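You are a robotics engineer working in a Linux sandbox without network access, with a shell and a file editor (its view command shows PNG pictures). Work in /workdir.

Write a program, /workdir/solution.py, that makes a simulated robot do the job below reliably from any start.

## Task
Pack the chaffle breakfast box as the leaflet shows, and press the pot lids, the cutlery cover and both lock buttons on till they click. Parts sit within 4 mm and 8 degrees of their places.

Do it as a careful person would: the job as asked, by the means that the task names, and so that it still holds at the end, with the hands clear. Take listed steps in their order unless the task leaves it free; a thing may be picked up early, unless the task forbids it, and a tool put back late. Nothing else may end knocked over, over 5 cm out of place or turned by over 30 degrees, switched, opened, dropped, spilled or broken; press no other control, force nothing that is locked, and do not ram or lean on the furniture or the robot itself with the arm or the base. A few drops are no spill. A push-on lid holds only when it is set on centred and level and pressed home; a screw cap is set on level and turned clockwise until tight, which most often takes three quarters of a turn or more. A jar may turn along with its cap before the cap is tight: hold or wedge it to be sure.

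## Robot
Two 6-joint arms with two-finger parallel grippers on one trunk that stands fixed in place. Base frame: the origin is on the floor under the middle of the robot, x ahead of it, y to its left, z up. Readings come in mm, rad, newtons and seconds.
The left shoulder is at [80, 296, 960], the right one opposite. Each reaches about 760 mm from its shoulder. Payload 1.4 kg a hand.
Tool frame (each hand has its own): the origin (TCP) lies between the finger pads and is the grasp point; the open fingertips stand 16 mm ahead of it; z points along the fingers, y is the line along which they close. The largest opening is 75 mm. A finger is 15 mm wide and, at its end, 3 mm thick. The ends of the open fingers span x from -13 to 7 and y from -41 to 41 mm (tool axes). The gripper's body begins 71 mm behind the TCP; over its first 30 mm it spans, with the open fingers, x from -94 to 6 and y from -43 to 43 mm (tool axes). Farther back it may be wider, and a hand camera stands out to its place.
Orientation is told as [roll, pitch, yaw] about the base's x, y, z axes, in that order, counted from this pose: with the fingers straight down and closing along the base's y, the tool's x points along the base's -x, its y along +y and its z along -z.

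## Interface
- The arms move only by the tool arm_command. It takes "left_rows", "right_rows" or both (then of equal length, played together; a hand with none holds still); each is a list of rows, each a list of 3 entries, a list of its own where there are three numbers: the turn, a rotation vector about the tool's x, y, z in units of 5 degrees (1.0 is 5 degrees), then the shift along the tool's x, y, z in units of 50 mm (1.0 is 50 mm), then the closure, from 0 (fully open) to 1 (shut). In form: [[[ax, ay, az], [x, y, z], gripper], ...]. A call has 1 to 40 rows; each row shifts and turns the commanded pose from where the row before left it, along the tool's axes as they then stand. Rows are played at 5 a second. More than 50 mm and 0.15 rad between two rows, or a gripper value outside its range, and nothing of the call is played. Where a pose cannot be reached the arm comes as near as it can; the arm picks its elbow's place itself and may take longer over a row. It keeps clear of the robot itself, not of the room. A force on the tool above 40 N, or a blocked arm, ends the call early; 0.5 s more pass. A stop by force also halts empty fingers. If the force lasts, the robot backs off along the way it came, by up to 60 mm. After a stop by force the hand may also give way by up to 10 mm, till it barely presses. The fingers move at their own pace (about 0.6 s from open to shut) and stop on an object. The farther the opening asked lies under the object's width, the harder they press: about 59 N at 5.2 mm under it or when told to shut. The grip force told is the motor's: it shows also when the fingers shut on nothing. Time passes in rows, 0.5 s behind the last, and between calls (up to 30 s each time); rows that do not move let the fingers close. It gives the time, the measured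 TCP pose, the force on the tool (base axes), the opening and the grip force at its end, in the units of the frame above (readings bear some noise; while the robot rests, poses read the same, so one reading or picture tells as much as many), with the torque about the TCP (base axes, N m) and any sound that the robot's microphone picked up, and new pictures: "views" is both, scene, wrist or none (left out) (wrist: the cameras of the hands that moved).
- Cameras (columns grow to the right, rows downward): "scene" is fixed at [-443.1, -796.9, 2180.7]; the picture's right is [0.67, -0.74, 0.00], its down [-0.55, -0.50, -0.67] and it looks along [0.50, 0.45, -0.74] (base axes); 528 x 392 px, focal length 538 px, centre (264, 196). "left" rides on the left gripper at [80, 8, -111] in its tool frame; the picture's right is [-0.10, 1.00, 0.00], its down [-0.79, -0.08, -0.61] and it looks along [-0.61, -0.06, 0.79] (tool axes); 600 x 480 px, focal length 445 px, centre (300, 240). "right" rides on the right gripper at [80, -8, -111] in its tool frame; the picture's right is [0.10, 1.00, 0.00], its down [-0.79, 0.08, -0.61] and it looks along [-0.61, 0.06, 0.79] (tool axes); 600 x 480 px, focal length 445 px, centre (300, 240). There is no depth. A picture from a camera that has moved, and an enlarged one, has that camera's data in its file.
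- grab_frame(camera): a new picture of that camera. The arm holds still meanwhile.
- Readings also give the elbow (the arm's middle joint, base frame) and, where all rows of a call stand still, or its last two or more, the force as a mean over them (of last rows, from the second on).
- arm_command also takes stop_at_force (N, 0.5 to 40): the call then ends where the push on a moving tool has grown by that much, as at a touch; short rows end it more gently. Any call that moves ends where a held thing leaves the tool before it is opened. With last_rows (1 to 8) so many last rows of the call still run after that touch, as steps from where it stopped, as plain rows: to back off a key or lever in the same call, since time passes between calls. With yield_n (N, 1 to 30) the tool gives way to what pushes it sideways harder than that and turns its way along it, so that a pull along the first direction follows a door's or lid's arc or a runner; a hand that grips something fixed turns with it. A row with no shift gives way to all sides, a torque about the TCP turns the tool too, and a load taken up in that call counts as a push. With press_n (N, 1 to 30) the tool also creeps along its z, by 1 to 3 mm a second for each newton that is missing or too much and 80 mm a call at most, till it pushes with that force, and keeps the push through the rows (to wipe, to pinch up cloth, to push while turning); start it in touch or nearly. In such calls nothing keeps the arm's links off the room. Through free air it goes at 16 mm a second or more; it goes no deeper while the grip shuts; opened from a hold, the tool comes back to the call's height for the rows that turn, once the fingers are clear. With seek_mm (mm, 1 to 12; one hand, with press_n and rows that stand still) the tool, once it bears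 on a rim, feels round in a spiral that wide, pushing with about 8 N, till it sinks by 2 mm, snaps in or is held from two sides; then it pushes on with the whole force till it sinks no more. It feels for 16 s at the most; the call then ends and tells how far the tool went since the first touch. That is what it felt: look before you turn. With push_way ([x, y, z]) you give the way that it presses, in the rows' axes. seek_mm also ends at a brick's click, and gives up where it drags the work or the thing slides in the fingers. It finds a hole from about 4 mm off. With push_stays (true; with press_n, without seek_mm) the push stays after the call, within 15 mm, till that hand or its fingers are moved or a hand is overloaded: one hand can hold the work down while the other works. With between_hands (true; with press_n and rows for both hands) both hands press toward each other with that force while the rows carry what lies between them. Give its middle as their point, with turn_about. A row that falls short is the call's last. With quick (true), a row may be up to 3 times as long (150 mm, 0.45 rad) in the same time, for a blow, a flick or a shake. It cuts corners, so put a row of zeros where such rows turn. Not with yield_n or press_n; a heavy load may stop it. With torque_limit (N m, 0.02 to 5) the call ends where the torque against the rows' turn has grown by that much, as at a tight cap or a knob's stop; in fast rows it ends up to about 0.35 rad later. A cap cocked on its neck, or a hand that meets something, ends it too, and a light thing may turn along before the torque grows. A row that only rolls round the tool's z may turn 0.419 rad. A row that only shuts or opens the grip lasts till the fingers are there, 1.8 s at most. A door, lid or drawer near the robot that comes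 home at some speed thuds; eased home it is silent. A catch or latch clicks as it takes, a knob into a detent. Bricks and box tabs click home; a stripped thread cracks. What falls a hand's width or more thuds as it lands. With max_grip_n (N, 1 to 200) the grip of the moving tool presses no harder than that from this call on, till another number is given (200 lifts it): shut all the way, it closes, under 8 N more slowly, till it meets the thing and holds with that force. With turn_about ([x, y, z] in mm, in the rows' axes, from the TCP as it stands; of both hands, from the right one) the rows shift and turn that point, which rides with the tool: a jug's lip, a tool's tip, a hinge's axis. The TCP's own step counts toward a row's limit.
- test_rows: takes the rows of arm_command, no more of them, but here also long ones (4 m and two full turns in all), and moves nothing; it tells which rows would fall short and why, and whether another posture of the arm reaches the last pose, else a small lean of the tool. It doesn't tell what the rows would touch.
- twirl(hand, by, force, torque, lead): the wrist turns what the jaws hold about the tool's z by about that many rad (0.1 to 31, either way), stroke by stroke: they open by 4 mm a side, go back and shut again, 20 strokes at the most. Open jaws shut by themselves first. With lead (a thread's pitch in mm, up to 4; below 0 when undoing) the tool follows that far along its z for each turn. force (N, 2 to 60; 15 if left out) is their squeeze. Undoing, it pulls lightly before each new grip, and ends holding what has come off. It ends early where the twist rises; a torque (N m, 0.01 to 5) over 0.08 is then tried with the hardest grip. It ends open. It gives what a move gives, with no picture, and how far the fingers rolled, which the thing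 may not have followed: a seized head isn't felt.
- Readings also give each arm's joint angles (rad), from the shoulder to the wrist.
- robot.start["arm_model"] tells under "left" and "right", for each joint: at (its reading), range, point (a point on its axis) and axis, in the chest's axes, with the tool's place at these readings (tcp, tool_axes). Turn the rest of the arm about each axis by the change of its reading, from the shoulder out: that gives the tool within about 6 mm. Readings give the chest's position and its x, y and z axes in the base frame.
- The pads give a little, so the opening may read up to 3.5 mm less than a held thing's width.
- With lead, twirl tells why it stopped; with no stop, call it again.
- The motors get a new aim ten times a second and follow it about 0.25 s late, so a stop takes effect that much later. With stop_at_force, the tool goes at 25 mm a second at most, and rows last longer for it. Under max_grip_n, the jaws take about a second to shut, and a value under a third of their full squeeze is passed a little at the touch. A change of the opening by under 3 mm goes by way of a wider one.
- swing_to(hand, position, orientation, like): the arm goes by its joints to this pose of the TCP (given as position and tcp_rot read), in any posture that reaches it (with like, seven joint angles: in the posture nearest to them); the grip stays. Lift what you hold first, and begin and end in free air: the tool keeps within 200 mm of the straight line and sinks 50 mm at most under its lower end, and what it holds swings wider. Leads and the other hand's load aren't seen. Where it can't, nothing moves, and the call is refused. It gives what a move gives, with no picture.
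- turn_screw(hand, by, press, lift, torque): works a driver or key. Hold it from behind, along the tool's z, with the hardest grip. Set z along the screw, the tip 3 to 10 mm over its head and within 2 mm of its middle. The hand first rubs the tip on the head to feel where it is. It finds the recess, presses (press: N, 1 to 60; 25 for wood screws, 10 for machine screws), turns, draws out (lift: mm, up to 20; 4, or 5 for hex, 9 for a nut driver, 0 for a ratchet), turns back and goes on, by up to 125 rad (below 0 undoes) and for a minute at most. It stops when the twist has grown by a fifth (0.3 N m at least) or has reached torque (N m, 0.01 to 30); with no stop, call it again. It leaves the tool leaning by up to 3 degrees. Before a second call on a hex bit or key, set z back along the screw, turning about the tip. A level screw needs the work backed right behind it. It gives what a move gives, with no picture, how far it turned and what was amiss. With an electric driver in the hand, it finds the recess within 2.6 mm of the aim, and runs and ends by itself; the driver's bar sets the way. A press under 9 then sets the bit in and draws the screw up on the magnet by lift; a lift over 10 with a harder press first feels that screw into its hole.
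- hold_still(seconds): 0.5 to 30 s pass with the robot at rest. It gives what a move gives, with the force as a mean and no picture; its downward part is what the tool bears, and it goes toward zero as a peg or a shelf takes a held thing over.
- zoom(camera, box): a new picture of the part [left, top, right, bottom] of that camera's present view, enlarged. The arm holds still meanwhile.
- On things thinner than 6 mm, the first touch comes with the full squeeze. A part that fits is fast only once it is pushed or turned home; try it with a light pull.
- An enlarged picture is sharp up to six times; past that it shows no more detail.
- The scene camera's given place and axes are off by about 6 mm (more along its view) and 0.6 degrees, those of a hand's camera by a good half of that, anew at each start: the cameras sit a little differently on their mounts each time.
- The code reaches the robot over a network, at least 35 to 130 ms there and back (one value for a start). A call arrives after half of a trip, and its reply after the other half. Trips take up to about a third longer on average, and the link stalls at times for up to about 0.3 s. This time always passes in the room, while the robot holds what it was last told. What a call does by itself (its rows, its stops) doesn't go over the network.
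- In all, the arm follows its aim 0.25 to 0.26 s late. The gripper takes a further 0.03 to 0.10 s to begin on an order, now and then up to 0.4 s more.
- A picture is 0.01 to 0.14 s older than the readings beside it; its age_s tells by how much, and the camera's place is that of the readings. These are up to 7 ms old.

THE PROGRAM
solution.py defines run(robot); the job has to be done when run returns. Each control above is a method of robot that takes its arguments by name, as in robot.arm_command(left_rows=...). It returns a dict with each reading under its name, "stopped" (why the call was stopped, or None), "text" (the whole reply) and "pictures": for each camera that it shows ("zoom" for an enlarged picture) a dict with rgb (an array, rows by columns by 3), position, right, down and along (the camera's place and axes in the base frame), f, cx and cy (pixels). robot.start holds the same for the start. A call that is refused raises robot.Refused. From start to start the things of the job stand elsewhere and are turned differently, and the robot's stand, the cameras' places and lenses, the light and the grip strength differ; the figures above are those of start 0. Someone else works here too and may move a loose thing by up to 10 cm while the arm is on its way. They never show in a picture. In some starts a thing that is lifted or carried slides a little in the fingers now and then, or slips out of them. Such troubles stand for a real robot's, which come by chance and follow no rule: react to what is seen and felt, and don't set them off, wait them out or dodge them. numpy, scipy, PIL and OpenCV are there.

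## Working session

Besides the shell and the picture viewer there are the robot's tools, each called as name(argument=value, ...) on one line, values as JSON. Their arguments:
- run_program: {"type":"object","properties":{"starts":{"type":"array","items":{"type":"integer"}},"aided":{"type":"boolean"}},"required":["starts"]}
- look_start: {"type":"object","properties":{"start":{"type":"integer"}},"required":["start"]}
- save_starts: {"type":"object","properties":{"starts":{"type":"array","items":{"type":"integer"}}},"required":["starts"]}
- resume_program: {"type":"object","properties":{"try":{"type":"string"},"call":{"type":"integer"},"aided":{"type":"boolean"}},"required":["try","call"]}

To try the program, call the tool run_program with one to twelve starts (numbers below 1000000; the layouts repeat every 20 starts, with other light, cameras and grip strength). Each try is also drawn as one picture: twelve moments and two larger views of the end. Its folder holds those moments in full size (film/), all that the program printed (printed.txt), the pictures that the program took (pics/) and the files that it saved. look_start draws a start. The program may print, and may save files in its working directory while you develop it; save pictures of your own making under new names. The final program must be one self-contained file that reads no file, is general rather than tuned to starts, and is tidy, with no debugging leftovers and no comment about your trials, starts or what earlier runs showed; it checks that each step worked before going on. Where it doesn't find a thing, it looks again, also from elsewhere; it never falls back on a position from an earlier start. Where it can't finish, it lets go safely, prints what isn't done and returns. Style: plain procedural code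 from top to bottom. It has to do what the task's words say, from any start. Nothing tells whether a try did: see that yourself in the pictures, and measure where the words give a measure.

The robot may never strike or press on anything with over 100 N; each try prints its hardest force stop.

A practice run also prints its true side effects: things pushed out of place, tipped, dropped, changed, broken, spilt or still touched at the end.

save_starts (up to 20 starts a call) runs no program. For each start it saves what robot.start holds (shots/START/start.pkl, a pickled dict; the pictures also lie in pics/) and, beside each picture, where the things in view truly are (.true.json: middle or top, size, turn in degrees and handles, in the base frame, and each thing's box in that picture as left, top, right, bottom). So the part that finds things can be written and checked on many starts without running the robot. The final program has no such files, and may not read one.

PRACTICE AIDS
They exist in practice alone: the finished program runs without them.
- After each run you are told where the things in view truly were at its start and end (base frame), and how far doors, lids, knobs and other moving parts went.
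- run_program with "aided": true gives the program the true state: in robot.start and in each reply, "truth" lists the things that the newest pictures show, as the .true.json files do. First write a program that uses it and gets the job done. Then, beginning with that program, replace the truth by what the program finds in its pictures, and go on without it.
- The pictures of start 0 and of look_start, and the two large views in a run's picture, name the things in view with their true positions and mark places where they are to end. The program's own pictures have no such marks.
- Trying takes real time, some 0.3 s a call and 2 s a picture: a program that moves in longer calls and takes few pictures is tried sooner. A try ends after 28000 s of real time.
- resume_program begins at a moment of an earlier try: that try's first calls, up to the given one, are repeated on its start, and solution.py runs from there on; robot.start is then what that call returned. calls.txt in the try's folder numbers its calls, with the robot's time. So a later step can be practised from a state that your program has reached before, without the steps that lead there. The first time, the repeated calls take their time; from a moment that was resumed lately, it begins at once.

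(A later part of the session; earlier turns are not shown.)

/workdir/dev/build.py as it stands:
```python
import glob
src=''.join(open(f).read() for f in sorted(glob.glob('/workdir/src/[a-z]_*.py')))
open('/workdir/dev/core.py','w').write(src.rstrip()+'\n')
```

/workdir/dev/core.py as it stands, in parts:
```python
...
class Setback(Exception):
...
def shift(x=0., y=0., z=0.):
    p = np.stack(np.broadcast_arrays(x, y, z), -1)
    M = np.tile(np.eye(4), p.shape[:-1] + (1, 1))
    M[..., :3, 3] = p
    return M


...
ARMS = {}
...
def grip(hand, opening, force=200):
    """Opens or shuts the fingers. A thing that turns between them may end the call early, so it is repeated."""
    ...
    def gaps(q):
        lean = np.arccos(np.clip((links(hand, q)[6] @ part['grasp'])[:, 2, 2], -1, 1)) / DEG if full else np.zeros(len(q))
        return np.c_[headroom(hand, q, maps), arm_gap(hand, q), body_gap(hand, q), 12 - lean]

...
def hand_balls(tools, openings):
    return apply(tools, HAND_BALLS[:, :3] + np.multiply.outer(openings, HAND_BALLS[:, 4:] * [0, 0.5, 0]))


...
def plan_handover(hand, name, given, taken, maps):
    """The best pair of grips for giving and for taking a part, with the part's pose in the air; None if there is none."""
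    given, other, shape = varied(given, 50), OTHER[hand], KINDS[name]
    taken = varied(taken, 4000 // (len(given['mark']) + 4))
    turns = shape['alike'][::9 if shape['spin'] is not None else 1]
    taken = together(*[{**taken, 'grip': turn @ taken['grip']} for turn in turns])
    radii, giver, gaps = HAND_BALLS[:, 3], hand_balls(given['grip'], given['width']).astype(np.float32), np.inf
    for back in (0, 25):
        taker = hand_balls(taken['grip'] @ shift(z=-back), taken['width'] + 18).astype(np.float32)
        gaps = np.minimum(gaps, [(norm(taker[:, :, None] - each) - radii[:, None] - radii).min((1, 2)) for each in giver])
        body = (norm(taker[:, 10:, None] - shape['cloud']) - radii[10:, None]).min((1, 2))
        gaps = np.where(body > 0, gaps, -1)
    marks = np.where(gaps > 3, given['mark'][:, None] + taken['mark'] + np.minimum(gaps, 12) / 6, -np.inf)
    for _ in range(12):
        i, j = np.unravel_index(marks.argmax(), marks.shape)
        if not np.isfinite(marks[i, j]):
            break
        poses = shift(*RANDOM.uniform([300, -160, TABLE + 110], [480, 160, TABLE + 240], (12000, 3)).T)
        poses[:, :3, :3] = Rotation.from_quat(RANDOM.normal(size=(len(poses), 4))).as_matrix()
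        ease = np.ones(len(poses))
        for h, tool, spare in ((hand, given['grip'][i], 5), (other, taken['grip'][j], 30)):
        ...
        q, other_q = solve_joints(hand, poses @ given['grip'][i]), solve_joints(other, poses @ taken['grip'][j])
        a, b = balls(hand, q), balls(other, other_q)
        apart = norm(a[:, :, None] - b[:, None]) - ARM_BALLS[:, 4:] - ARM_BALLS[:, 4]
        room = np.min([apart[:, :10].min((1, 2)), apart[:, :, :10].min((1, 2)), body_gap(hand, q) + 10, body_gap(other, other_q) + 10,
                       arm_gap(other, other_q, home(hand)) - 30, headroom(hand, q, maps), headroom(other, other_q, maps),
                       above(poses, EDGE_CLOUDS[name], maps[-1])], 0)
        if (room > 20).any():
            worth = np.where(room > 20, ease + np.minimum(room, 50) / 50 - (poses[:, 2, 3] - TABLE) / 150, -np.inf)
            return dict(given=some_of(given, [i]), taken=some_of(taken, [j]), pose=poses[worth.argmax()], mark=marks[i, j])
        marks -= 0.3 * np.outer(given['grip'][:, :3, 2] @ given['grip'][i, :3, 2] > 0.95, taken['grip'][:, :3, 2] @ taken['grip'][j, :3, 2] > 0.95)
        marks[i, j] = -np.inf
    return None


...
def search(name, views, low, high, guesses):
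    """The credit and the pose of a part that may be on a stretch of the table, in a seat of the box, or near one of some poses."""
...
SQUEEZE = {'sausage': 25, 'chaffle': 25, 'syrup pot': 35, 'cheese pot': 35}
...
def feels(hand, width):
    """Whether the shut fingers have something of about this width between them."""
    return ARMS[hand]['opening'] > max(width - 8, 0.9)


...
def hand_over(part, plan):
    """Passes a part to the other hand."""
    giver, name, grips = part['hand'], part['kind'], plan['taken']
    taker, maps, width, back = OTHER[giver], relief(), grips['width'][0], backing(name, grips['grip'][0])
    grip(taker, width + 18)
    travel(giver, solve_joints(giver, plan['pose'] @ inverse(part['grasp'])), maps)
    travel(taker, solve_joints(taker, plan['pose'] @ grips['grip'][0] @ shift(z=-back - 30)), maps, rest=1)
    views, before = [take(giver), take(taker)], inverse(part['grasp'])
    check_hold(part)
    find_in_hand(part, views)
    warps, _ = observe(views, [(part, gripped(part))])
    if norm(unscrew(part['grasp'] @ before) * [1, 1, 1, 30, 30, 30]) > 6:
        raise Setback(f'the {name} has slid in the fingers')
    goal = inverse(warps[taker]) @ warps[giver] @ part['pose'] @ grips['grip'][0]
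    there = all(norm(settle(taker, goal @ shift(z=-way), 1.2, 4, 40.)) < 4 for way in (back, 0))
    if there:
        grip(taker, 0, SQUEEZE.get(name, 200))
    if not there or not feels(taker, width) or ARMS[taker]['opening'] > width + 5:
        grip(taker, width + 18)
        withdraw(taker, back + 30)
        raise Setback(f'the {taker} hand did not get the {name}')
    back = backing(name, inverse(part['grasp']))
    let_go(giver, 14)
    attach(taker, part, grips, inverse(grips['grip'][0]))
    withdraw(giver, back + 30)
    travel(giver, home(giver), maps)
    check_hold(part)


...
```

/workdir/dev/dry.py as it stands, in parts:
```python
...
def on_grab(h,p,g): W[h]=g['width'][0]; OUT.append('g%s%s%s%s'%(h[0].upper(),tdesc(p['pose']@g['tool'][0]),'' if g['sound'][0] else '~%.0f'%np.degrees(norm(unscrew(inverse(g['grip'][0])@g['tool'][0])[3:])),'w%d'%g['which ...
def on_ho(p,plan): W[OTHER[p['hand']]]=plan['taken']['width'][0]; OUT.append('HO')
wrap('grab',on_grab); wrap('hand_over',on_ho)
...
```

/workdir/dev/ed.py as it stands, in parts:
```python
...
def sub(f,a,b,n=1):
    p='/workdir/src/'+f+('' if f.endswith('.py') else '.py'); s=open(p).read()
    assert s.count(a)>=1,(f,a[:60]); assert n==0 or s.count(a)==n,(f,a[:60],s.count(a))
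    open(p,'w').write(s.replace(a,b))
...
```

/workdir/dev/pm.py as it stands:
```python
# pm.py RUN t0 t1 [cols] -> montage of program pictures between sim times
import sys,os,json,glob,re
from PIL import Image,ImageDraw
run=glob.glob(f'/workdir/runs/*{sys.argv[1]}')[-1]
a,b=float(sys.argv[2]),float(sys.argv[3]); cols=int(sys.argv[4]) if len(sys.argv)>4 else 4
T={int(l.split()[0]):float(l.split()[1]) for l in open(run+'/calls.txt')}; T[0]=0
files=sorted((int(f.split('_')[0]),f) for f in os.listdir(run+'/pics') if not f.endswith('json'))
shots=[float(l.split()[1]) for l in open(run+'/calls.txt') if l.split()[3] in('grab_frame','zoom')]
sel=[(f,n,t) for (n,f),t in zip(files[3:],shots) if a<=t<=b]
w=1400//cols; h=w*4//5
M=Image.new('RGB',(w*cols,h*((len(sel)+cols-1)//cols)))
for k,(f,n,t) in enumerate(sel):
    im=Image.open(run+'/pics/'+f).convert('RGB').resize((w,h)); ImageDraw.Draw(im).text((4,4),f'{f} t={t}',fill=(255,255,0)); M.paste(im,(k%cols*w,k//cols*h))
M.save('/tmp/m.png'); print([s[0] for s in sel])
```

```bash
cd /workdir; cat dev/drv.py; cat dev/lg.py; ls states
```

```text
"""development driver: logging, checkpoints, debug pictures"""
import sys; sys.path.insert(0,'/workdir/dev')
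from u import *
import resource, core, u, functools, traceback, glob, zlib, json, re
START=os.getcwd().split('start')[-1]; CALLS=[0]; DEPTH=[0]
def L(*a):
    with open('log.txt','a') as f: print('%6.1f c%d p%d'%(WORLD.get('t') or 0,CALLS[0],len(u.LOG)),' '*DEPTH[0]+' '.join(x if isinstance(x,str) else '%.2f'%x if isinstance(x,float) else str(x) for x in a),file=f)
class Counting:
    def __init__(s,r): s.r=r; s.start=r.start; s.Refused=r.Refused
    def __getattr__(s,n):
        f=getattr(s.r,n)
        def g(**k):
            CALLS[0]+=1
            try: r=f(**k)
            except s.Refused as e: L('REFUSED',n,str(e)[:300]); raise
            tx=r.get('text','')
            extra=[l for l in tx.split('\n') if l.strip() and not re.match(r'(stops so far|t:|left_|right_|\w+ joints allow|chest|picture|truth|\s*(left|right|zoom|scene):)',l)]
            if extra and n not in('grab_frame','zoom','swing_to'): L('TEXT',' | '.join(extra)[:400], *(['q']+[str(r[h+'_joint angles']) for h in SIDE if h+'_rows' in k] if 'reach' in tx else []))
            if 'truth' in r and r['truth']: WORLD['truth']=r['truth']
            return r
        return g
def wrap(name,pre=None,post=None):
    f=getattr(core,name)
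    @functools.wraps(f)
    def g(*a,**k):
        if pre: L(name,*pre(*a,**k)); DEPTH[0]+=1
        try: r=f(*a,**k)
        finally: DEPTH[0]-=bool(pre)
        if post:
            o=post(r,*a,**k)
            if o is not None: L(name+' ->',*o)
        return r
    setattr(core,name,g)
def sd(M): v=unscrew(M); return str(np.r_[v[:3],v[3:]/DEG].round(1))
def tdesc(t): return 'lean%.0f roll%.0f'%(np.degrees(np.arccos(-t[2,2])),np.degrees(np.arcsin(abs(t[2,1]))))
def snap(views,parts,tag):
    ims=[draw(v,[(KINDS[p['kind']],p['pose'],(255,0,255) if k==len(parts)-1 else (0,255,255)) for k,p in enumerate(parts)]) for v in views]
    os.makedirs('dbg',exist_ok=True)
    for v,im in zip(views,ims): cv2.imwrite('dbg/%03d.jpg'%v.get('n',0),im[...,::-1],[cv2.IMWRITE_JPEG_QUALITY,88])
def true_rel(part):
    T=WORLD.get('truth') or []; b=[t for t in T if t['name']=='breakfast box']; box=WORLD['box']['pose']
    c=[t for t in T if NAMES.get(t['name'],t['name'])==part['kind']]
    if not b or not c: return ''
    B=shift(*b[0]['centre'][:2],740)@about(2,b[0]['yaw']*DEG); mine=apply(inverse(box),[centre_of(part)])[0]
    e=min((apply(inverse(B),[t['centre']])[0]-mine for t in c),key=norm); return 'truth-mine '+str(e.round(1))
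def hooks():
    record()
    oo=core.observe
    def observe(views,things):
        core.update_held(); b=[p['pose'].copy() for p,_ in things]; r=oo(views,things)
        L('observe',*['%s s%.2f d%s'%(p['kind'],s,sd(inverse(B)@p['pose'])) for (p,_),s,B in zip(things,r[1],b)],'warp',*[sd(inverse(tool_pose(v['hand']))@r[0][v['hand']]@tool_pose(v['hand'])) for v in views[-1:]],true_rel(things[-1][0]))
        snap(views,[p for p,_ in things],'o'); return r
    core.observe=observe
    sh=core.find_in_hand
    def still_held(part,views,*a):
        g=part['grasp'].copy(); r=sh(part,views,*a); core.update_held(); snap(views,[part],'h')
        if not r or abs(g-part['grasp']).max()>0: L('in_hand',r,'slid',sd(part['grasp']@inverse(g)))
        return r
    core.find_in_hand=still_held
    wrap('grab',lambda h,p,g:(h,p['kind'],centre_of(p).round(),'mark',float(g['mark'][0]),'which',g['which'][0],'span %.0f'%g['span'][0],'' if g['sound'][0] else 'UNSOUND',tdesc(p['pose']@g['tool'][0]),'at',g['grip'][0][:3,3].round(),'slant',str((unscrew(g['tool'][0]@inverse(g['grip'][0]))[3:]/DEG).round())),lambda r,h,p,g:('opening',ARMS[h]['opening']))
    wrap('set_down',lambda p,t,w,b=None:(p['hand'],p['kind'],t['poses'](w)[0][:3,3].round(),'drop',float(t['drop'](w)[0]),tdesc(t['poses'](w)[0]@inverse(p['grasp']))))
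    wrap('hand_over',lambda p,plan:(p['hand'],p['kind'],plan['pose'][:3,3].round(),plan['taken']['grip'][0][:3,3].round(),'mark',float(plan['mark'])))
    wrap('look_for',lambda p:(p['kind'],),lambda r,p:(centre_of(p).round(),p['pose'][2,:3].round(2)))
    wrap('find_box',lambda:(),lambda r:(WORLD['box']['pose'][:3,3].round(),))
    wrap('recover',lambda t:SETBACKS.__setitem__(0,SETBACKS[0]+1) or ('!!!',str(t) if isinstance(t,Setback) else ''.join(traceback.format_exception(t))[-900:],[a['opening'] for a in ARMS.values()]))
    wrap('press_home',lambda p:(p['kind'],),lambda r,p:(r,)); wrap('search',None,lambda r,n,*a:(n,float(r[0]),None if r[1] is None else (apply(r[1],[KINDS[n]['middle']])[0].round(),r[1][2,:3].round(2)))); wrap('ease_off_guide',lambda p,s:()); wrap('shove',lambda p,w,s:(w.round(1),s)); wrap('resync',lambda h:(h,((ARMS[h].get('aim',0)-ARMS[h]['q'])/DEG).round(1),sys._getframe(2).f_code.co_name))
    wrap('let_go',None,lambda r,h,s:(ARMS[h]['opening'],) if s==3 else None)
    ol=core.look_from
    def look_from(*a):
        if WORLD['t']>LIMIT[0]: raise TimeUp()
        return ol(*a)
    core.look_from=look_from
    wrap('lower',None,lambda r,h,g,hs,*a:(np.round(hs,1),'left',float(r),'F',ARMS[h]['force'].round(),'xy',(tool_pose(h)-g)[:2,3].round(1)))
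    wrap('settle',None,lambda r,h,g,tol=0.7,*a,**k:(r.round(1),) if norm(r)>tol*1.4 else None)
    wrap('drag',lambda h,t,l,p:(l['kind'],sd(inverse(l['pose'])@p),tdesc(t)),lambda r,h,t,l,p:(centre_of(l).round(),)); wrap('press',lambda h,g,p,n:(h,),lambda r,h,g,p,n:(WORLD['heard']-n,(apply(tool_pose(h),[p])-apply(g,[p]))[0].round(1)))
    wrap('find_again',None,lambda r,p,v,*a:(p['kind'],r,centre_of(p).round(),float(heading(p['pose'])/DEG)))
    os_=core.send
    def send(hand,*a,**k):
        q0=ARMS[hand]['q'].copy(); a0=ARMS[hand]['aim'].copy(); r=os_(hand,*a,**k)
        with open('sends.pkl','ab') as f: pickle.dump((hand,q0,a0,ARMS[hand]['aim'],ARMS[hand]['q'],ARMS[hand]['force'],sys._getframe(1).f_code.co_name,sys._getframe(2).f_code.co_name,ARMS[hand]['part'] and ARMS[hand]['part']['kind']),f)
        return r
    core.send=send
    wrap('tip_in',lambda h,p,P,g,m:(),lambda r,h,p,P,g,m:(None,) if r is None else (tdesc(r[0]),r[1][:3,3].round(),'opening',ARMS[h]['opening'],(tool_pose(h)-r[0])[:3,3].round(1)))
    wrap('refit_riders',None,lambda r,p,v:[(x['lost'],round(float(unscrew(inverse(p['pose'])@x['pose'])[3]/DEG))) for x in riders(p) if not x.get('done')])
    wrap('draw_near',lambda p:(p['kind'],centre_of(p).round(),p['pose'][2,:3].round(1),round(float(heading(p['pose'])/DEG))),lambda r,p:(centre_of(p).round(),p['pose'][2,:3].round(1),round(float(heading(p['pose'])/DEG))))
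    wrap('slide',None,lambda r,h,g,*a,**k:(tdesc(g),'yaw %.0f'%np.degrees(np.arctan2(g[1,2],g[0,2])),apply(g,[[0,0,16]])[0].round(),(tool_pose(h)-g)[:3,3].round(1),ARMS[h]['force'].round()) if sys._getframe(2).f_code.co_name in('draw_near','tip_in') else None)
    wrap('still_seated',None,lambda r,p,v:(p['kind'],r,p['found'],snap(v,[WORLD['box']]+core.riders(WORLD['box']),'a')))
    wrap('way_down',None,lambda r,*a:(float(top_mark(r)),))
    wrap('box_goal',None,lambda r:(WORLD['box']['pose'][:2,3].round(),r[0][:2,3].round(),[p['kind'] for p in r[1]]))
    wrap('seat_error',None,lambda r,p,s:(p['kind'],r[0].round(1),float(r[1])))
def checkpoint(step):
    WORLD['step']=step; core.read(WORLD['robot'].hold_still(seconds=0.5))
    b=zlib.compress(pickle.dumps((ARMS,{k:v for k,v in WORLD.items() if k!='robot'},PARTS,SIGHTINGS,SPOTS,CALLS[0])),1)
    open('/workdir/ck/%s_%.1f.ck'%(START,WORLD['t']),'wb').write(b); L('=== CHECKPOINT step',step,'call',CALLS[0],'cpu %.0f'%time.process_time(),'rss',resource.getrusage(0).ru_maxrss//1024,time.strftime('%H:%M'))
def restore(name):
    a,w,p,s,sp,c=pickle.loads(zlib.decompress(open(name,'rb').read())); ARMS.clear(); ARMS.update(a); [x.setdefault('shunned',[]) for x in ARMS.values()]; WORLD.update(w); PARTS[:]=p; SIGHTINGS[:]=s; SPOTS[:]=sp; CALLS[0]=c
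def setup(robot):
    hooks(); robot=Counting(robot); t=robot.start['t']
    if t>1:
        restore(min(glob.glob('/workdir/ck/%s_*.ck'%START),key=lambda f:abs(float(f.split('_')[-1][:-3])-t))); WORLD['robot']=robot; t0=WORLD['t']; core.read(robot.start)
        if abs(t0-t)>1:
            for h,a in ARMS.items(): a['closure']=1-a['opening']/FULL_OPENING; core.resync(h)
    return robot
class TimeUp(Exception): pass
def prepare(robot):
    robot=setup(robot); core.print=lambda *a:None
    if robot.start['t']<1:
        core.begin(robot); WORLD['tag']='cal'; core.make_ready(); WORLD['tag']='work'; checkpoint(0)
        d='/workdir/states/start%d'%(int(START)%20); os.makedirs(d,exist_ok=True); save_state(d+'/state.pkl')
def main(robot,steps=range(20),limit=1900):
    k=-1; failed=[]; LIMIT[0]=limit
    try:
        prepare(robot)
        for k in [k for k in steps if k>=WORLD['step']]:
            L('##### STEP',k,STEPS[k][0])
            try:
                for e in core.persist(core.misplaced) if k==14 else (): L('!!! REDO',e[0]); core.persist(core.do_step,*e,tries=TRIES[0])
                core.persist(core.do_step,*STEPS[k],tries=TRIES[0]); core.persist(core.press_anew)
            except TROUBLES as e:
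                L('GIVING UP STEP',k,str(e)); failed.append((k,str(e))); core.make_safe()
                if k in(0,10,11,14): break
                bad=[p for p in PARTS if p['kind']==STEPS[k][0] and not p.get('done')]
                bad=max(bad,key=lambda p:(p['pose'] is None,bool(p.get('lost')),p['pose'] is not None and norm(centre_of(p)-shoulder('left')))); bad.update(done=True,lost=False)
                if bad['pose'] is None: PARTS[:]=[p for p in PARTS if p is not bad]
            checkpoint(k+1)
        core.make_safe(); core.print=print; core.report(); print('ended, setbacks',SETBACKS[0],'failed',failed)
    except TimeUp: L('TIME UP',k); print('time up at',k,failed)
    except Exception: L(traceback.format_exc()[-1500:]); print('FAILED',k)
TRIES=[6]; SETBACKS=[0]; LIMIT=[1e9]

def far(robot,kinds=('chaffle','ice pack'),least=660,seed=None):
    """pick the farthest parts and park them"""
    try:
        if robot: prepare(robot)
        if seed is not None: core.RANDOM.bit_generator.state=np.random.default_rng(seed).bit_generator.state
        LIMIT[0]=WORLD['t']+400; res=[]
        for p in list(PARTS):
            d=min(norm((centre_of(p)-shoulder(h))[:2]) for h in SIDE)
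            if p['kind'] in kinds and d>least and not p.get('done'):
                L('##### FAR',p['kind'],d); n=SETBACKS[0]
                try: core.persist(core.deliver,p,lambda maps:core.parking(p,maps,list(SIDE)),tries=3); res.append((p['kind'],round(d),'ok',SETBACKS[0]-n))
                except TROUBLES as e: L('GIVING UP',str(e)); res.append((p['kind'],round(d),str(e))); core.make_safe(); p['lost']=False
        print(res)
    except TimeUp: print('time up')
    except Exception: L(traceback.format_exc()[-1500:]); print('FAILED')

def strokes(robot):
    """try strokes on the flat chaffle and the ice pack"""
    try:
        prepare(robot); LIMIT[0]=WORLD['t']+400
        flat=[p for p in PARTS if p['kind']=='chaffle' and p['pose'][2,2]<0.5]; st=[p for p in PARTS if p['kind']=='chaffle' and p['pose'][2,2]>0.5]
        st.sort(key=lambda p:-min(norm((centre_of(p)-shoulder(h))[:2]) for h in SIDE))
        for p in flat[:1]+st[:1]+[p for p in PARTS if p['kind']=='ice pack']:
            for c in (0,2):
                core.CROSSWISE[0]=c; L('##### FAR stroke',c)
                try: core.draw_near(p)
                except TROUBLES as e: L('!!!',str(e)); core.recover(e)
    except TimeUp: print('time up')
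    except Exception: L(traceback.format_exc()[-1500:]); print('FAILED')
def far2(robot,steps=(0,1,2)):
    try:
        prepare(robot)
        for k in [k for k in steps if k>=WORLD['step']]:
            L('##### STEP',k,STEPS[k][0]); core.persist(core.do_step,*STEPS[k],tries=5); checkpoint(k+1)
    except Exception: L(traceback.format_exc()[-1500:]); print('FAILED'); return
    far(None)

def wedge_hooks(force):
    oh=core.hunt; last=[]
    def hunt(*a,**k):
        r=oh(*a,**k)
        if sys._getframe(1).f_code.co_name=='came_along':
            L('STANDMARK',float(r[1][0]),'views',len(a[2])); last.append(dict(kind='stand',pose=r[0][0]))
            if len(last)==2: snap(a[2],last[::-1],'s'); last.clear()
        return r
    core.hunt=hunt
    ou=core.unwedge
    def unwedge(hand,stand):
        part=ARMS[hand]['part']; foot=inverse(stand['pose'])@tool_pose(hand)@part['grasp']
        outward,pivot=np.sign(foot[1,3])*(abs(foot[1,3])>16),stand['pose']@shift(*foot[:3,3])
        L('UNWEDGE',foot[:3,3].round(1),'outward lean',float(outward*foot[1,2]/DEG))
        if force and outward and not part.get('forced'):
            part['forced']=True; tool=pivot@about(0,foot[1,2]-0.17*outward)@inverse(pivot)@tool_pose(hand)
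            if core.comfort(hand,shift(z=np.array([0,45.]))@tool).min()>0: L('FORCED'); core.settle(hand,tool,1.5,2,25.); return
        ou(hand,stand)
    core.unwedge=unwedge
    om=core.make_way
    def make_way(hand,q):
        if not ARMS[OTHER[hand]]['part'] and core.arm_gap(hand,q).min()<22: L('MAKE WAY',hand,float(core.arm_gap(hand,q).min()),sys._getframe(2).f_code.co_name,sys._getframe(3).f_code.co_name)
        om(hand,q)
    core.make_way=make_way
import sys,re
d,a,b=sys.argv[1],int(sys.argv[2]),int(sys.argv[3]) if len(sys.argv)>3 else int(sys.argv[2])
on=a<0
for l in open('/workdir/runs/%s/log.txt'%d):
    m=re.search(r'##### STEP (\d+)',l)
    if m: on=a<=int(m[1])<=b
    if on and 'way_down' not in l: print(re.sub(r' +',' ',l.rstrip()).replace('[ ','[').replace(' ]',']').replace('-0. ','0 ').replace('0. ','0 ').replace('0.]','0]')[:int(sys.argv[4]) if len(sys.argv)>4 else 230])
start0
start1
start10
start11
start12
start13
start14
start15
start16
start17
start18
start19
start2
start3
start4
start5
start6
start7
start8
start9
```

```bash
cd /workdir; python3 - <<'EOF'
import glob,re,collections,numpy as np
D=collections.defaultdict(list); H=collections.Counter()
for f in glob.glob('runs/03*/log.txt'):
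    kind=None
    for l in open(f):
        m=re.search(r' grab (left|right) ([a-z ]+) \[.*which (\d)',l)
        if m: kind=(m[2],m[3],'UNSOUND' in l)
        m=re.search(r'grab -> opening ([\d.]+)',l)
        if m: D[kind].append(float(m[1]))
        m=re.search(r'hand_over (left|right) ([a-z ]+) \[',l)
        if m: H[m[2]]+=1
for k,v in sorted(D.items()): print(k,len(v),np.percentile(v,[0,5,50,95,100]).round(1))
print(H)
EOF
grep -h -B4 -A1 "did not get" runs/0[23]*/log.txt | cut -c1-200 | tail -60; grep -n "because" runs/041_start220/printed.txt | cut -c1-200
```

```text
('box', '0', False) 2 [ 9.9  9.9 10.  10.  10. ]
('box', '1', False) 30 [ 9.5  9.5  9.8 10.1 10.1]
('box', '2', False) 1 [2.7 2.7 2.7 2.7 2.7]
('box', '4', False) 1 [2.6 2.6 2.6 2.6 2.6]
('box', '5', False) 1 [2.6 2.6 2.6 2.6 2.6]
('button', '0', False) 84 [18.  18.2 18.7 19.  19.2]
('chaffle', '0', False) 115 [12.  12.3 12.5 12.8 12.9]
('chaffle', '0', True) 8 [12.3 12.3 12.6 12.8 12.8]
('chaffle', '1', False) 11 [44.4 45.  45.6 45.7 45.8]
('cheese pot', '0', False) 76 [36.  36.3 36.6 37.1 37.2]
('cover', '0', False) 37 [56.  56.2 56.4 56.7 56.8]
('fork', '0', False) 30 [ 9.5  9.6  9.9 10.  10.2]
('ice pack', '0', False) 27 [23.  23.1 23.4 23.7 25.6]
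('ice pack', '0', True) 11 [23.6 23.7 24.2 28.6 28.9]
('ice pack', '2', False) 2 [23.2 23.3 24.6 26.  26.1]
('lid', '0', False) 6 [49.3 49.3 49.4 49.7 49.7]
('lid', '1', False) 26 [2.  2.3 2.5 2.7 2.8]
('long divider', '0', False) 29 [1.5 1.8 2.  2.2 2.3]
('long divider', '0', True) 2 [2.3 2.3 2.3 2.3 2.3]
('pot lid', '0', False) 95 [43.1 43.2 43.7 44.1 44.3]
('sausage', '0', False) 63 [18.4 18.6 19.2 19.5 19.6]
('sausage', '0', True) 2 [19.5 19.5 19.6 19.7 19.7]
('short divider', '0', False) 85 [1.7 1.8 2.  2.3 2.4]
('short divider', '0', True) 14 [2.1 2.2 2.4 2.9 3. ]
('spoon', '0', False) 40 [ 9.5  9.6  9.9 10.2 10.2]
('syrup pot', '0', False) 61 [36.2 36.4 36.6 37.1 37.2]
Counter({'short divider': 21, 'sausage': 15, 'chaffle': 12, 'long divider': 6, 'ice pack': 4})
 581.7 c396 p92 way_down -> -inf
 581.7 c396 p92 hand_over left ice pack [ 358. -157.  869.] [-37.   0.  59.] mark 3.92
 594.8 c402 p94  in_hand False slid [ 0. -0.  0.  0.  0.  0.]
 594.8 c402 p94  observe ice pack s0.18 d[0. 0. 0. 0. 0. 0.] warp [ 0. -0.  0. -0. -0. -0.] 
 603.7 c409 p94 recover !!! the right hand did not get the ice pack [25.4, 42.3]
 606.6 c410 p94 way_down -> -inf
1:trying again at 772 s, because the right hand did not get the chaffle
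2:trying again at 802 s, because the right hand did not get the chaffle
3:trying again at 814 s, because the right arm stopped: out of reach, approached as far as the arm can: row 15 (row 15: the arm would meet the robot's body; short by 9.0 mm and 0.0 rad)
```

```bash
cd /workdir; python3 dev/pm.py 041_start220 745 850 4; awk '$2>=755 && $2<=850 {printf "%s:%s:%s  ", $1,$2,substr($4,1,1)}' runs/041_start220/calls.txt
```

```text
['586_left.png', '591_left.png', '593_right.png', '609_left.png', '610_right.png', '632_left.png', '633_right.png']
539:757.1:a  540:759.7:a  541:759.9:g  542:760.0:g  543:761.9:a  544:762.7:a  545:763.6:a  546:765.0:a  547:766.0:a  548:766.8:a  549:767.6:a  550:769.7:a  551:770.7:a  552:772.1:a  553:774.9:a  554:775.9:a  555:784.6:a  556:788.0:a  557:791.4:a  558:791.5:g  559:791.7:g  560:793.2:a  561:794.0:a  562:794.8:a  563:795.6:a  564:797.0:a  565:798.1:a  566:799.1:a  567:800.1:a  568:801.0:a  569:802.4:a  570:805.8:a  571:806.8:a  572:809.2:a  573:813.0:a  574:813.8:s  575:817.5:a  576:818.5:a  577:827.1:a  578:830.1:a  579:833.0:a  580:833.1:g  581:833.2:g  582:834.9:a  583:835.7:a  584:837.1:a  585:839.2:a  586:840.3:a  587:841.7:a  588:847.3:a  
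```

View /tmp/m.png

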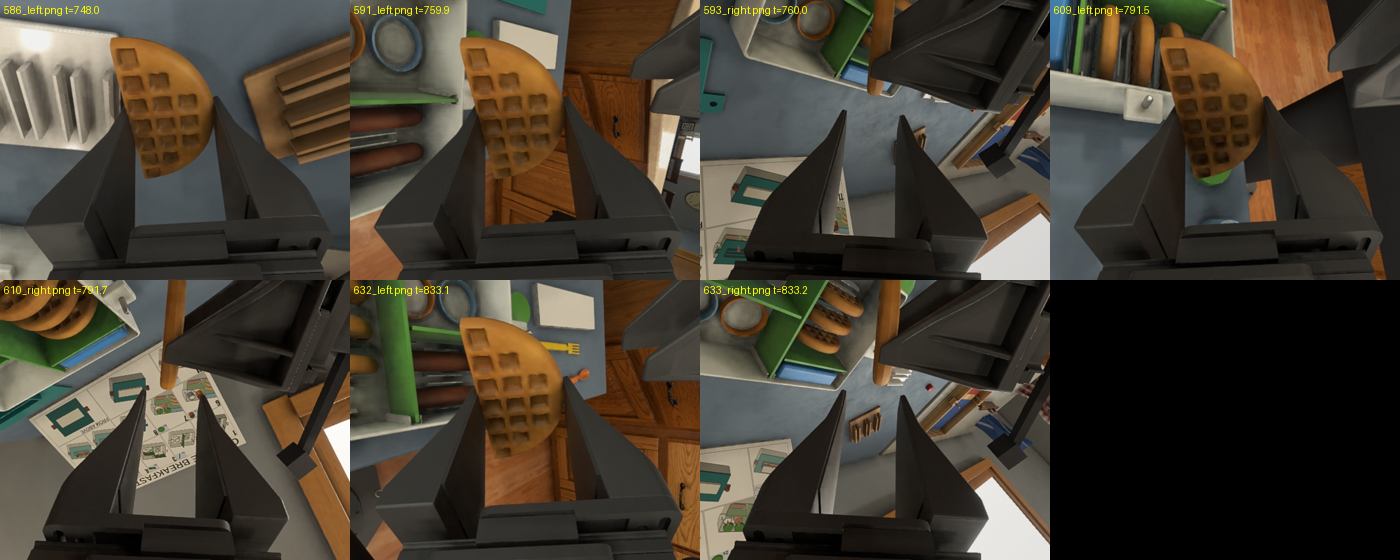

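```bash
cd /workdir; cat dev/ed.py; python3 - <<'EOF'
import sys; sys.path.insert(0,'dev')
from ed import *
sub('h_grips','''    for back in (0, 25):
        taker = hand_balls(taken['grip'] @ shift(z=-back), taken['width'] + 18).astype(np.float32)
''','''    for back, spare in ((0, 0), (0, 18), (25, 18)):
        taker = hand_balls(taken['grip'] @ shift(z=-back), taken['width'] + spare).astype(np.float32)
''')
sub('h_grips',"np.minimum(gaps, 12) / 6, -np.inf)","2 - np.maximum(16 - gaps, 0) ** 2 / 50, -np.inf)")
sub('h_grips',"pose=poses[worth.argmax()], mark=marks[i, j])","pose=poses[worth.argmax()], mark=marks[i, j], gap=gaps[i, j])")
sub('j_handling','''    if not there or not feels(taker, width) or ARMS[taker]['opening'] > width + 5:
        grip(taker, width + 18)
''','''    if there and feels(taker, width) and ARMS[taker]['opening'] < width + 2.5:
        grip(giver, part['width'] + 14)
    if ARMS[giver]['opening'] < part['width'] + 6:
        grip(giver, 0, SQUEEZE.get(name, 200))
        grip(taker, width + 18)
''')
sub('j_handling','"""Passes a part to the other hand."""','"""Passes a part to the other hand. The giver keeps it unless the taker feels it and leaves the giver\'s fingers free to open."""')
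EOF
python3 dev/build.py; cd dev; sed -i "s/OUT.append('HO')/OUT.append('HO%.0f'%plan.get('gap',-1))/" dry.py; (python3 dry.py 0,3,4,5,6,7,8 > /tmp/d1.txt &  python3 dry.py 10,13,14,16,18,19 > /tmp/d2.txt; wait); cat /tmp/d1.txt /tmp/d2.txt
```

```text
import re
def sub(f,a,b,n=1):
    p='/workdir/src/'+f+('' if f.endswith('.py') else '.py'); s=open(p).read()
    assert s.count(a)>=1,(f,a[:60]); assert n==0 or s.count(a)==n,(f,a[:60],s.count(a))
    open(p,'w').write(s.replace(a,b))
def put(f,name,text):
    """replace a top-level function (text may hold several, or be empty)"""
    p='/workdir/src/'+f+('' if f.endswith('.py') else '.py'); s=open(p).read()
    m=re.search(r'^def %s\(.*?(?=^\S|\Z)'%name,s,re.S|re.M) if False else re.search(r'^def %s\([^\n]*\n(?:(?:[ \t][^\n]*)?\n)*'%name,s+'\n',re.M)
    assert m,(f,name)
    tail=s[m.end():]; new=s[:m.start()]+(text.strip('\n')+'\n\n\n' if text.strip() else '')+tail
    open(p,'w').write(new.rstrip('\n')+'\n')
start0 t784 cpu24 -1  : gLl3 parkl3 gLl6 parkl6 gRl0 parkl0 gLl1 parkl0 gRl18 drag174/0 | 0lo: gLl67~13 drag36/-7 LOOK gLl56 seatl56 | 4sa: gLl44 HO18 seatl9d7 | 5ic: gLl16 parkl11 gRl35 seatl35d23 | 9ch: gLl5w1 HO6 seatl1
start3 t822 cpu27 -1  : gRl0 parkl0 gRl2 parkl2 gLl2 parkl2 gRl7 parkl7 gRl8 parkl8 gRl2 drag141/0 | 0lo: gRl66 HO14 seatl20 | 1sh: gRl66 HO23 seatl39 | 2sh: gRl64 HO20 seatl40 | 3sa: gLl18 HO16 seatl13 | 5ic: draw LOOK gLl45~46 <tip l44 r-41->-40 at[ 4.  0. 41.]->[ 3.  0. 35.] move[-14. -10.  -6.] back43->54> parkl20 gLl21 seatl21d23
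start4 t674 cpu23 -1  : gRl0 parkl0 gRl3 parkl3 gLl8 drag117/0 | 0lo: gLl17 drag38/19 LOOK gLl45 seatl45 | 3sa: gLl7 HO18 seatl17 | 5ic: gLl64~39 seatl64d24 | 9ch: gLl59~21 seatl57d8 | 11ch: gRl7 <noroute right look_from head[159.   9.] gap[64. 34.] body[151.  47.]> seatl7
start5 t724 cpu28 -1  : gRl1 parkl1 gLl2 parkl2 gRl0 parkl0 gRl4 parkl4 gRl20 drag165/0 | 0lo: gLl40~16 drag40/7 LOOK gLl44 seatl44 | 4sa: gLl38 HO13 seatl14d3 | 5ic: gLl38 HO16 seatl33d18 | 7ch: gLl5w1 HO7 seatl8
start6 t738 cpu26 -1  : gRl1 parkl1 gLl1 parkl1 gRl1 parkl1 gRl14 parkl14 gRl20 drag145/0 | 0lo: gLl42~14 drag39/8 LOOK gLl44 seatl44 | 4sa: gLl42 HO12 seatl13d7 | 9ch: draw LOOK gLl46~47 <tip l48 r40->41 at[ 5.  0. 37.]->[ 4.  0. 25.] move[ -6.  10. -13.] back34->48> parkl28 gLl0 seatl0
start7 t637 cpu20 -1  : gLl5 parkl5 gRl0 parkl0 gRl5 parkl5 gRl15 drag140/0 | 4sa: gLl49 HO16 seatl15 | 5ic: gLl63~18 seatl62d23
start8 t758 cpu23 -1  : gRl2 parkl2 gRl5 parkl5 gLl0 parkl0 gRl0 parkl0 gLl12 drag129/0 | 0lo: gLl17 drag35/16 LOOK gLl46 seatl46 | 5ic: gLl64~49 <tip l61 r-39->-39 at[ 4.  0. 37.]->[ 4.  0. 31.] move[-5. 14. -5.] back61->67> HO15 seatl27d20 | 9ch: gLl60~35 <tip l54 r-30->-27 at[14.  0. 34.]->[ 4.  0. 26.] move[ 2. 13. -8.] back36->48> parkl49 gRl1 seatl1
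start10 t833 cpu28 -1  : gRl4 parkl4 gRl0 parkl0 gLl2 parkl2 gRl1 drag161/0 | 0lo: gLl7 drag38/13 LOOK gLl17 HO19 HO18 seatl28 | 3sa: gRl37 HO16 seatl22d4 | 4sa: gLl6 HO10 seatl18d1 | 5ic: gLl60~33 seatl61d23 | 9ch: gLl56~31 parkl56 gLl3 seatl3 | 18sp: draw LOOK gLl43 parkl42 gLl0 parkl0 gLl0 parkl0 gLl10 seatl10d8
start13 t784 cpu25 -1  : gLl6 parkl6 gLl7 parkl7 gRl1 parkl1 gRl0 parkl0 gRl1 drag125/0 | 0lo: gLl50~43 drag45/-2 LOOK gLl63 HO18 seatl30 | 1sh: gLl49 HO22 HO15 seatl38 | 2sh: gLl48 HO13 HO16 seatl37
start14 t742 cpu25 -1  : gLl5 parkl5 gRl0 parkl0 gRl2 parkl2 gRl1 parkl1 gRl26 drag184/0 | 0lo: gLl39~21 drag44/-2 LOOK gLl64 seatl64 | 5ic: gLl35 HO8 seatl43d24 | 7ch: gLl3w1 HO5 seatl9
start16 t695 cpu24 -1  : gRl1 parkl1 gRl3 parkl3 gLl3 parkl3 gLl9 parkl9 gRl2 drag160/0 | 0lo: gLl29~14 drag35/-10 LOOK gLl57 seatl57 | 5ic: gLl54~19 seatl52d25
start18 t662 cpu21 -1  : gRl0 parkl0 gRl3 parkl3 gRl1 parkl1 gRl12 parkl12 gRl1 drag125/0 | 9ch: gLl58~29 <tip l55 r-15->-23 at[-26.   0.  35.]->[-6.  0. 37.] move[13. 23.  1.] back28->40> seatl51d6
start19 t759 cpu24 -1  : gRl2 parkl2 gRl2 parkl2 gRl2 parkl2 gRl2 drag150/0 | 0lo: gLl63~20 drag44/-4 LOOK gLl64 HO15 seatl22 | 2sh: gLl63 HO14 HO16 seatl32 | 9ch: draw LOOK gLl60~40 <tip l58 r30->29 at[-5.  0. 35.]->[-3.  0. 34.] move[ -5. -12.  -3.] back40->45> parkl53 gLl0 seatl0d3
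```

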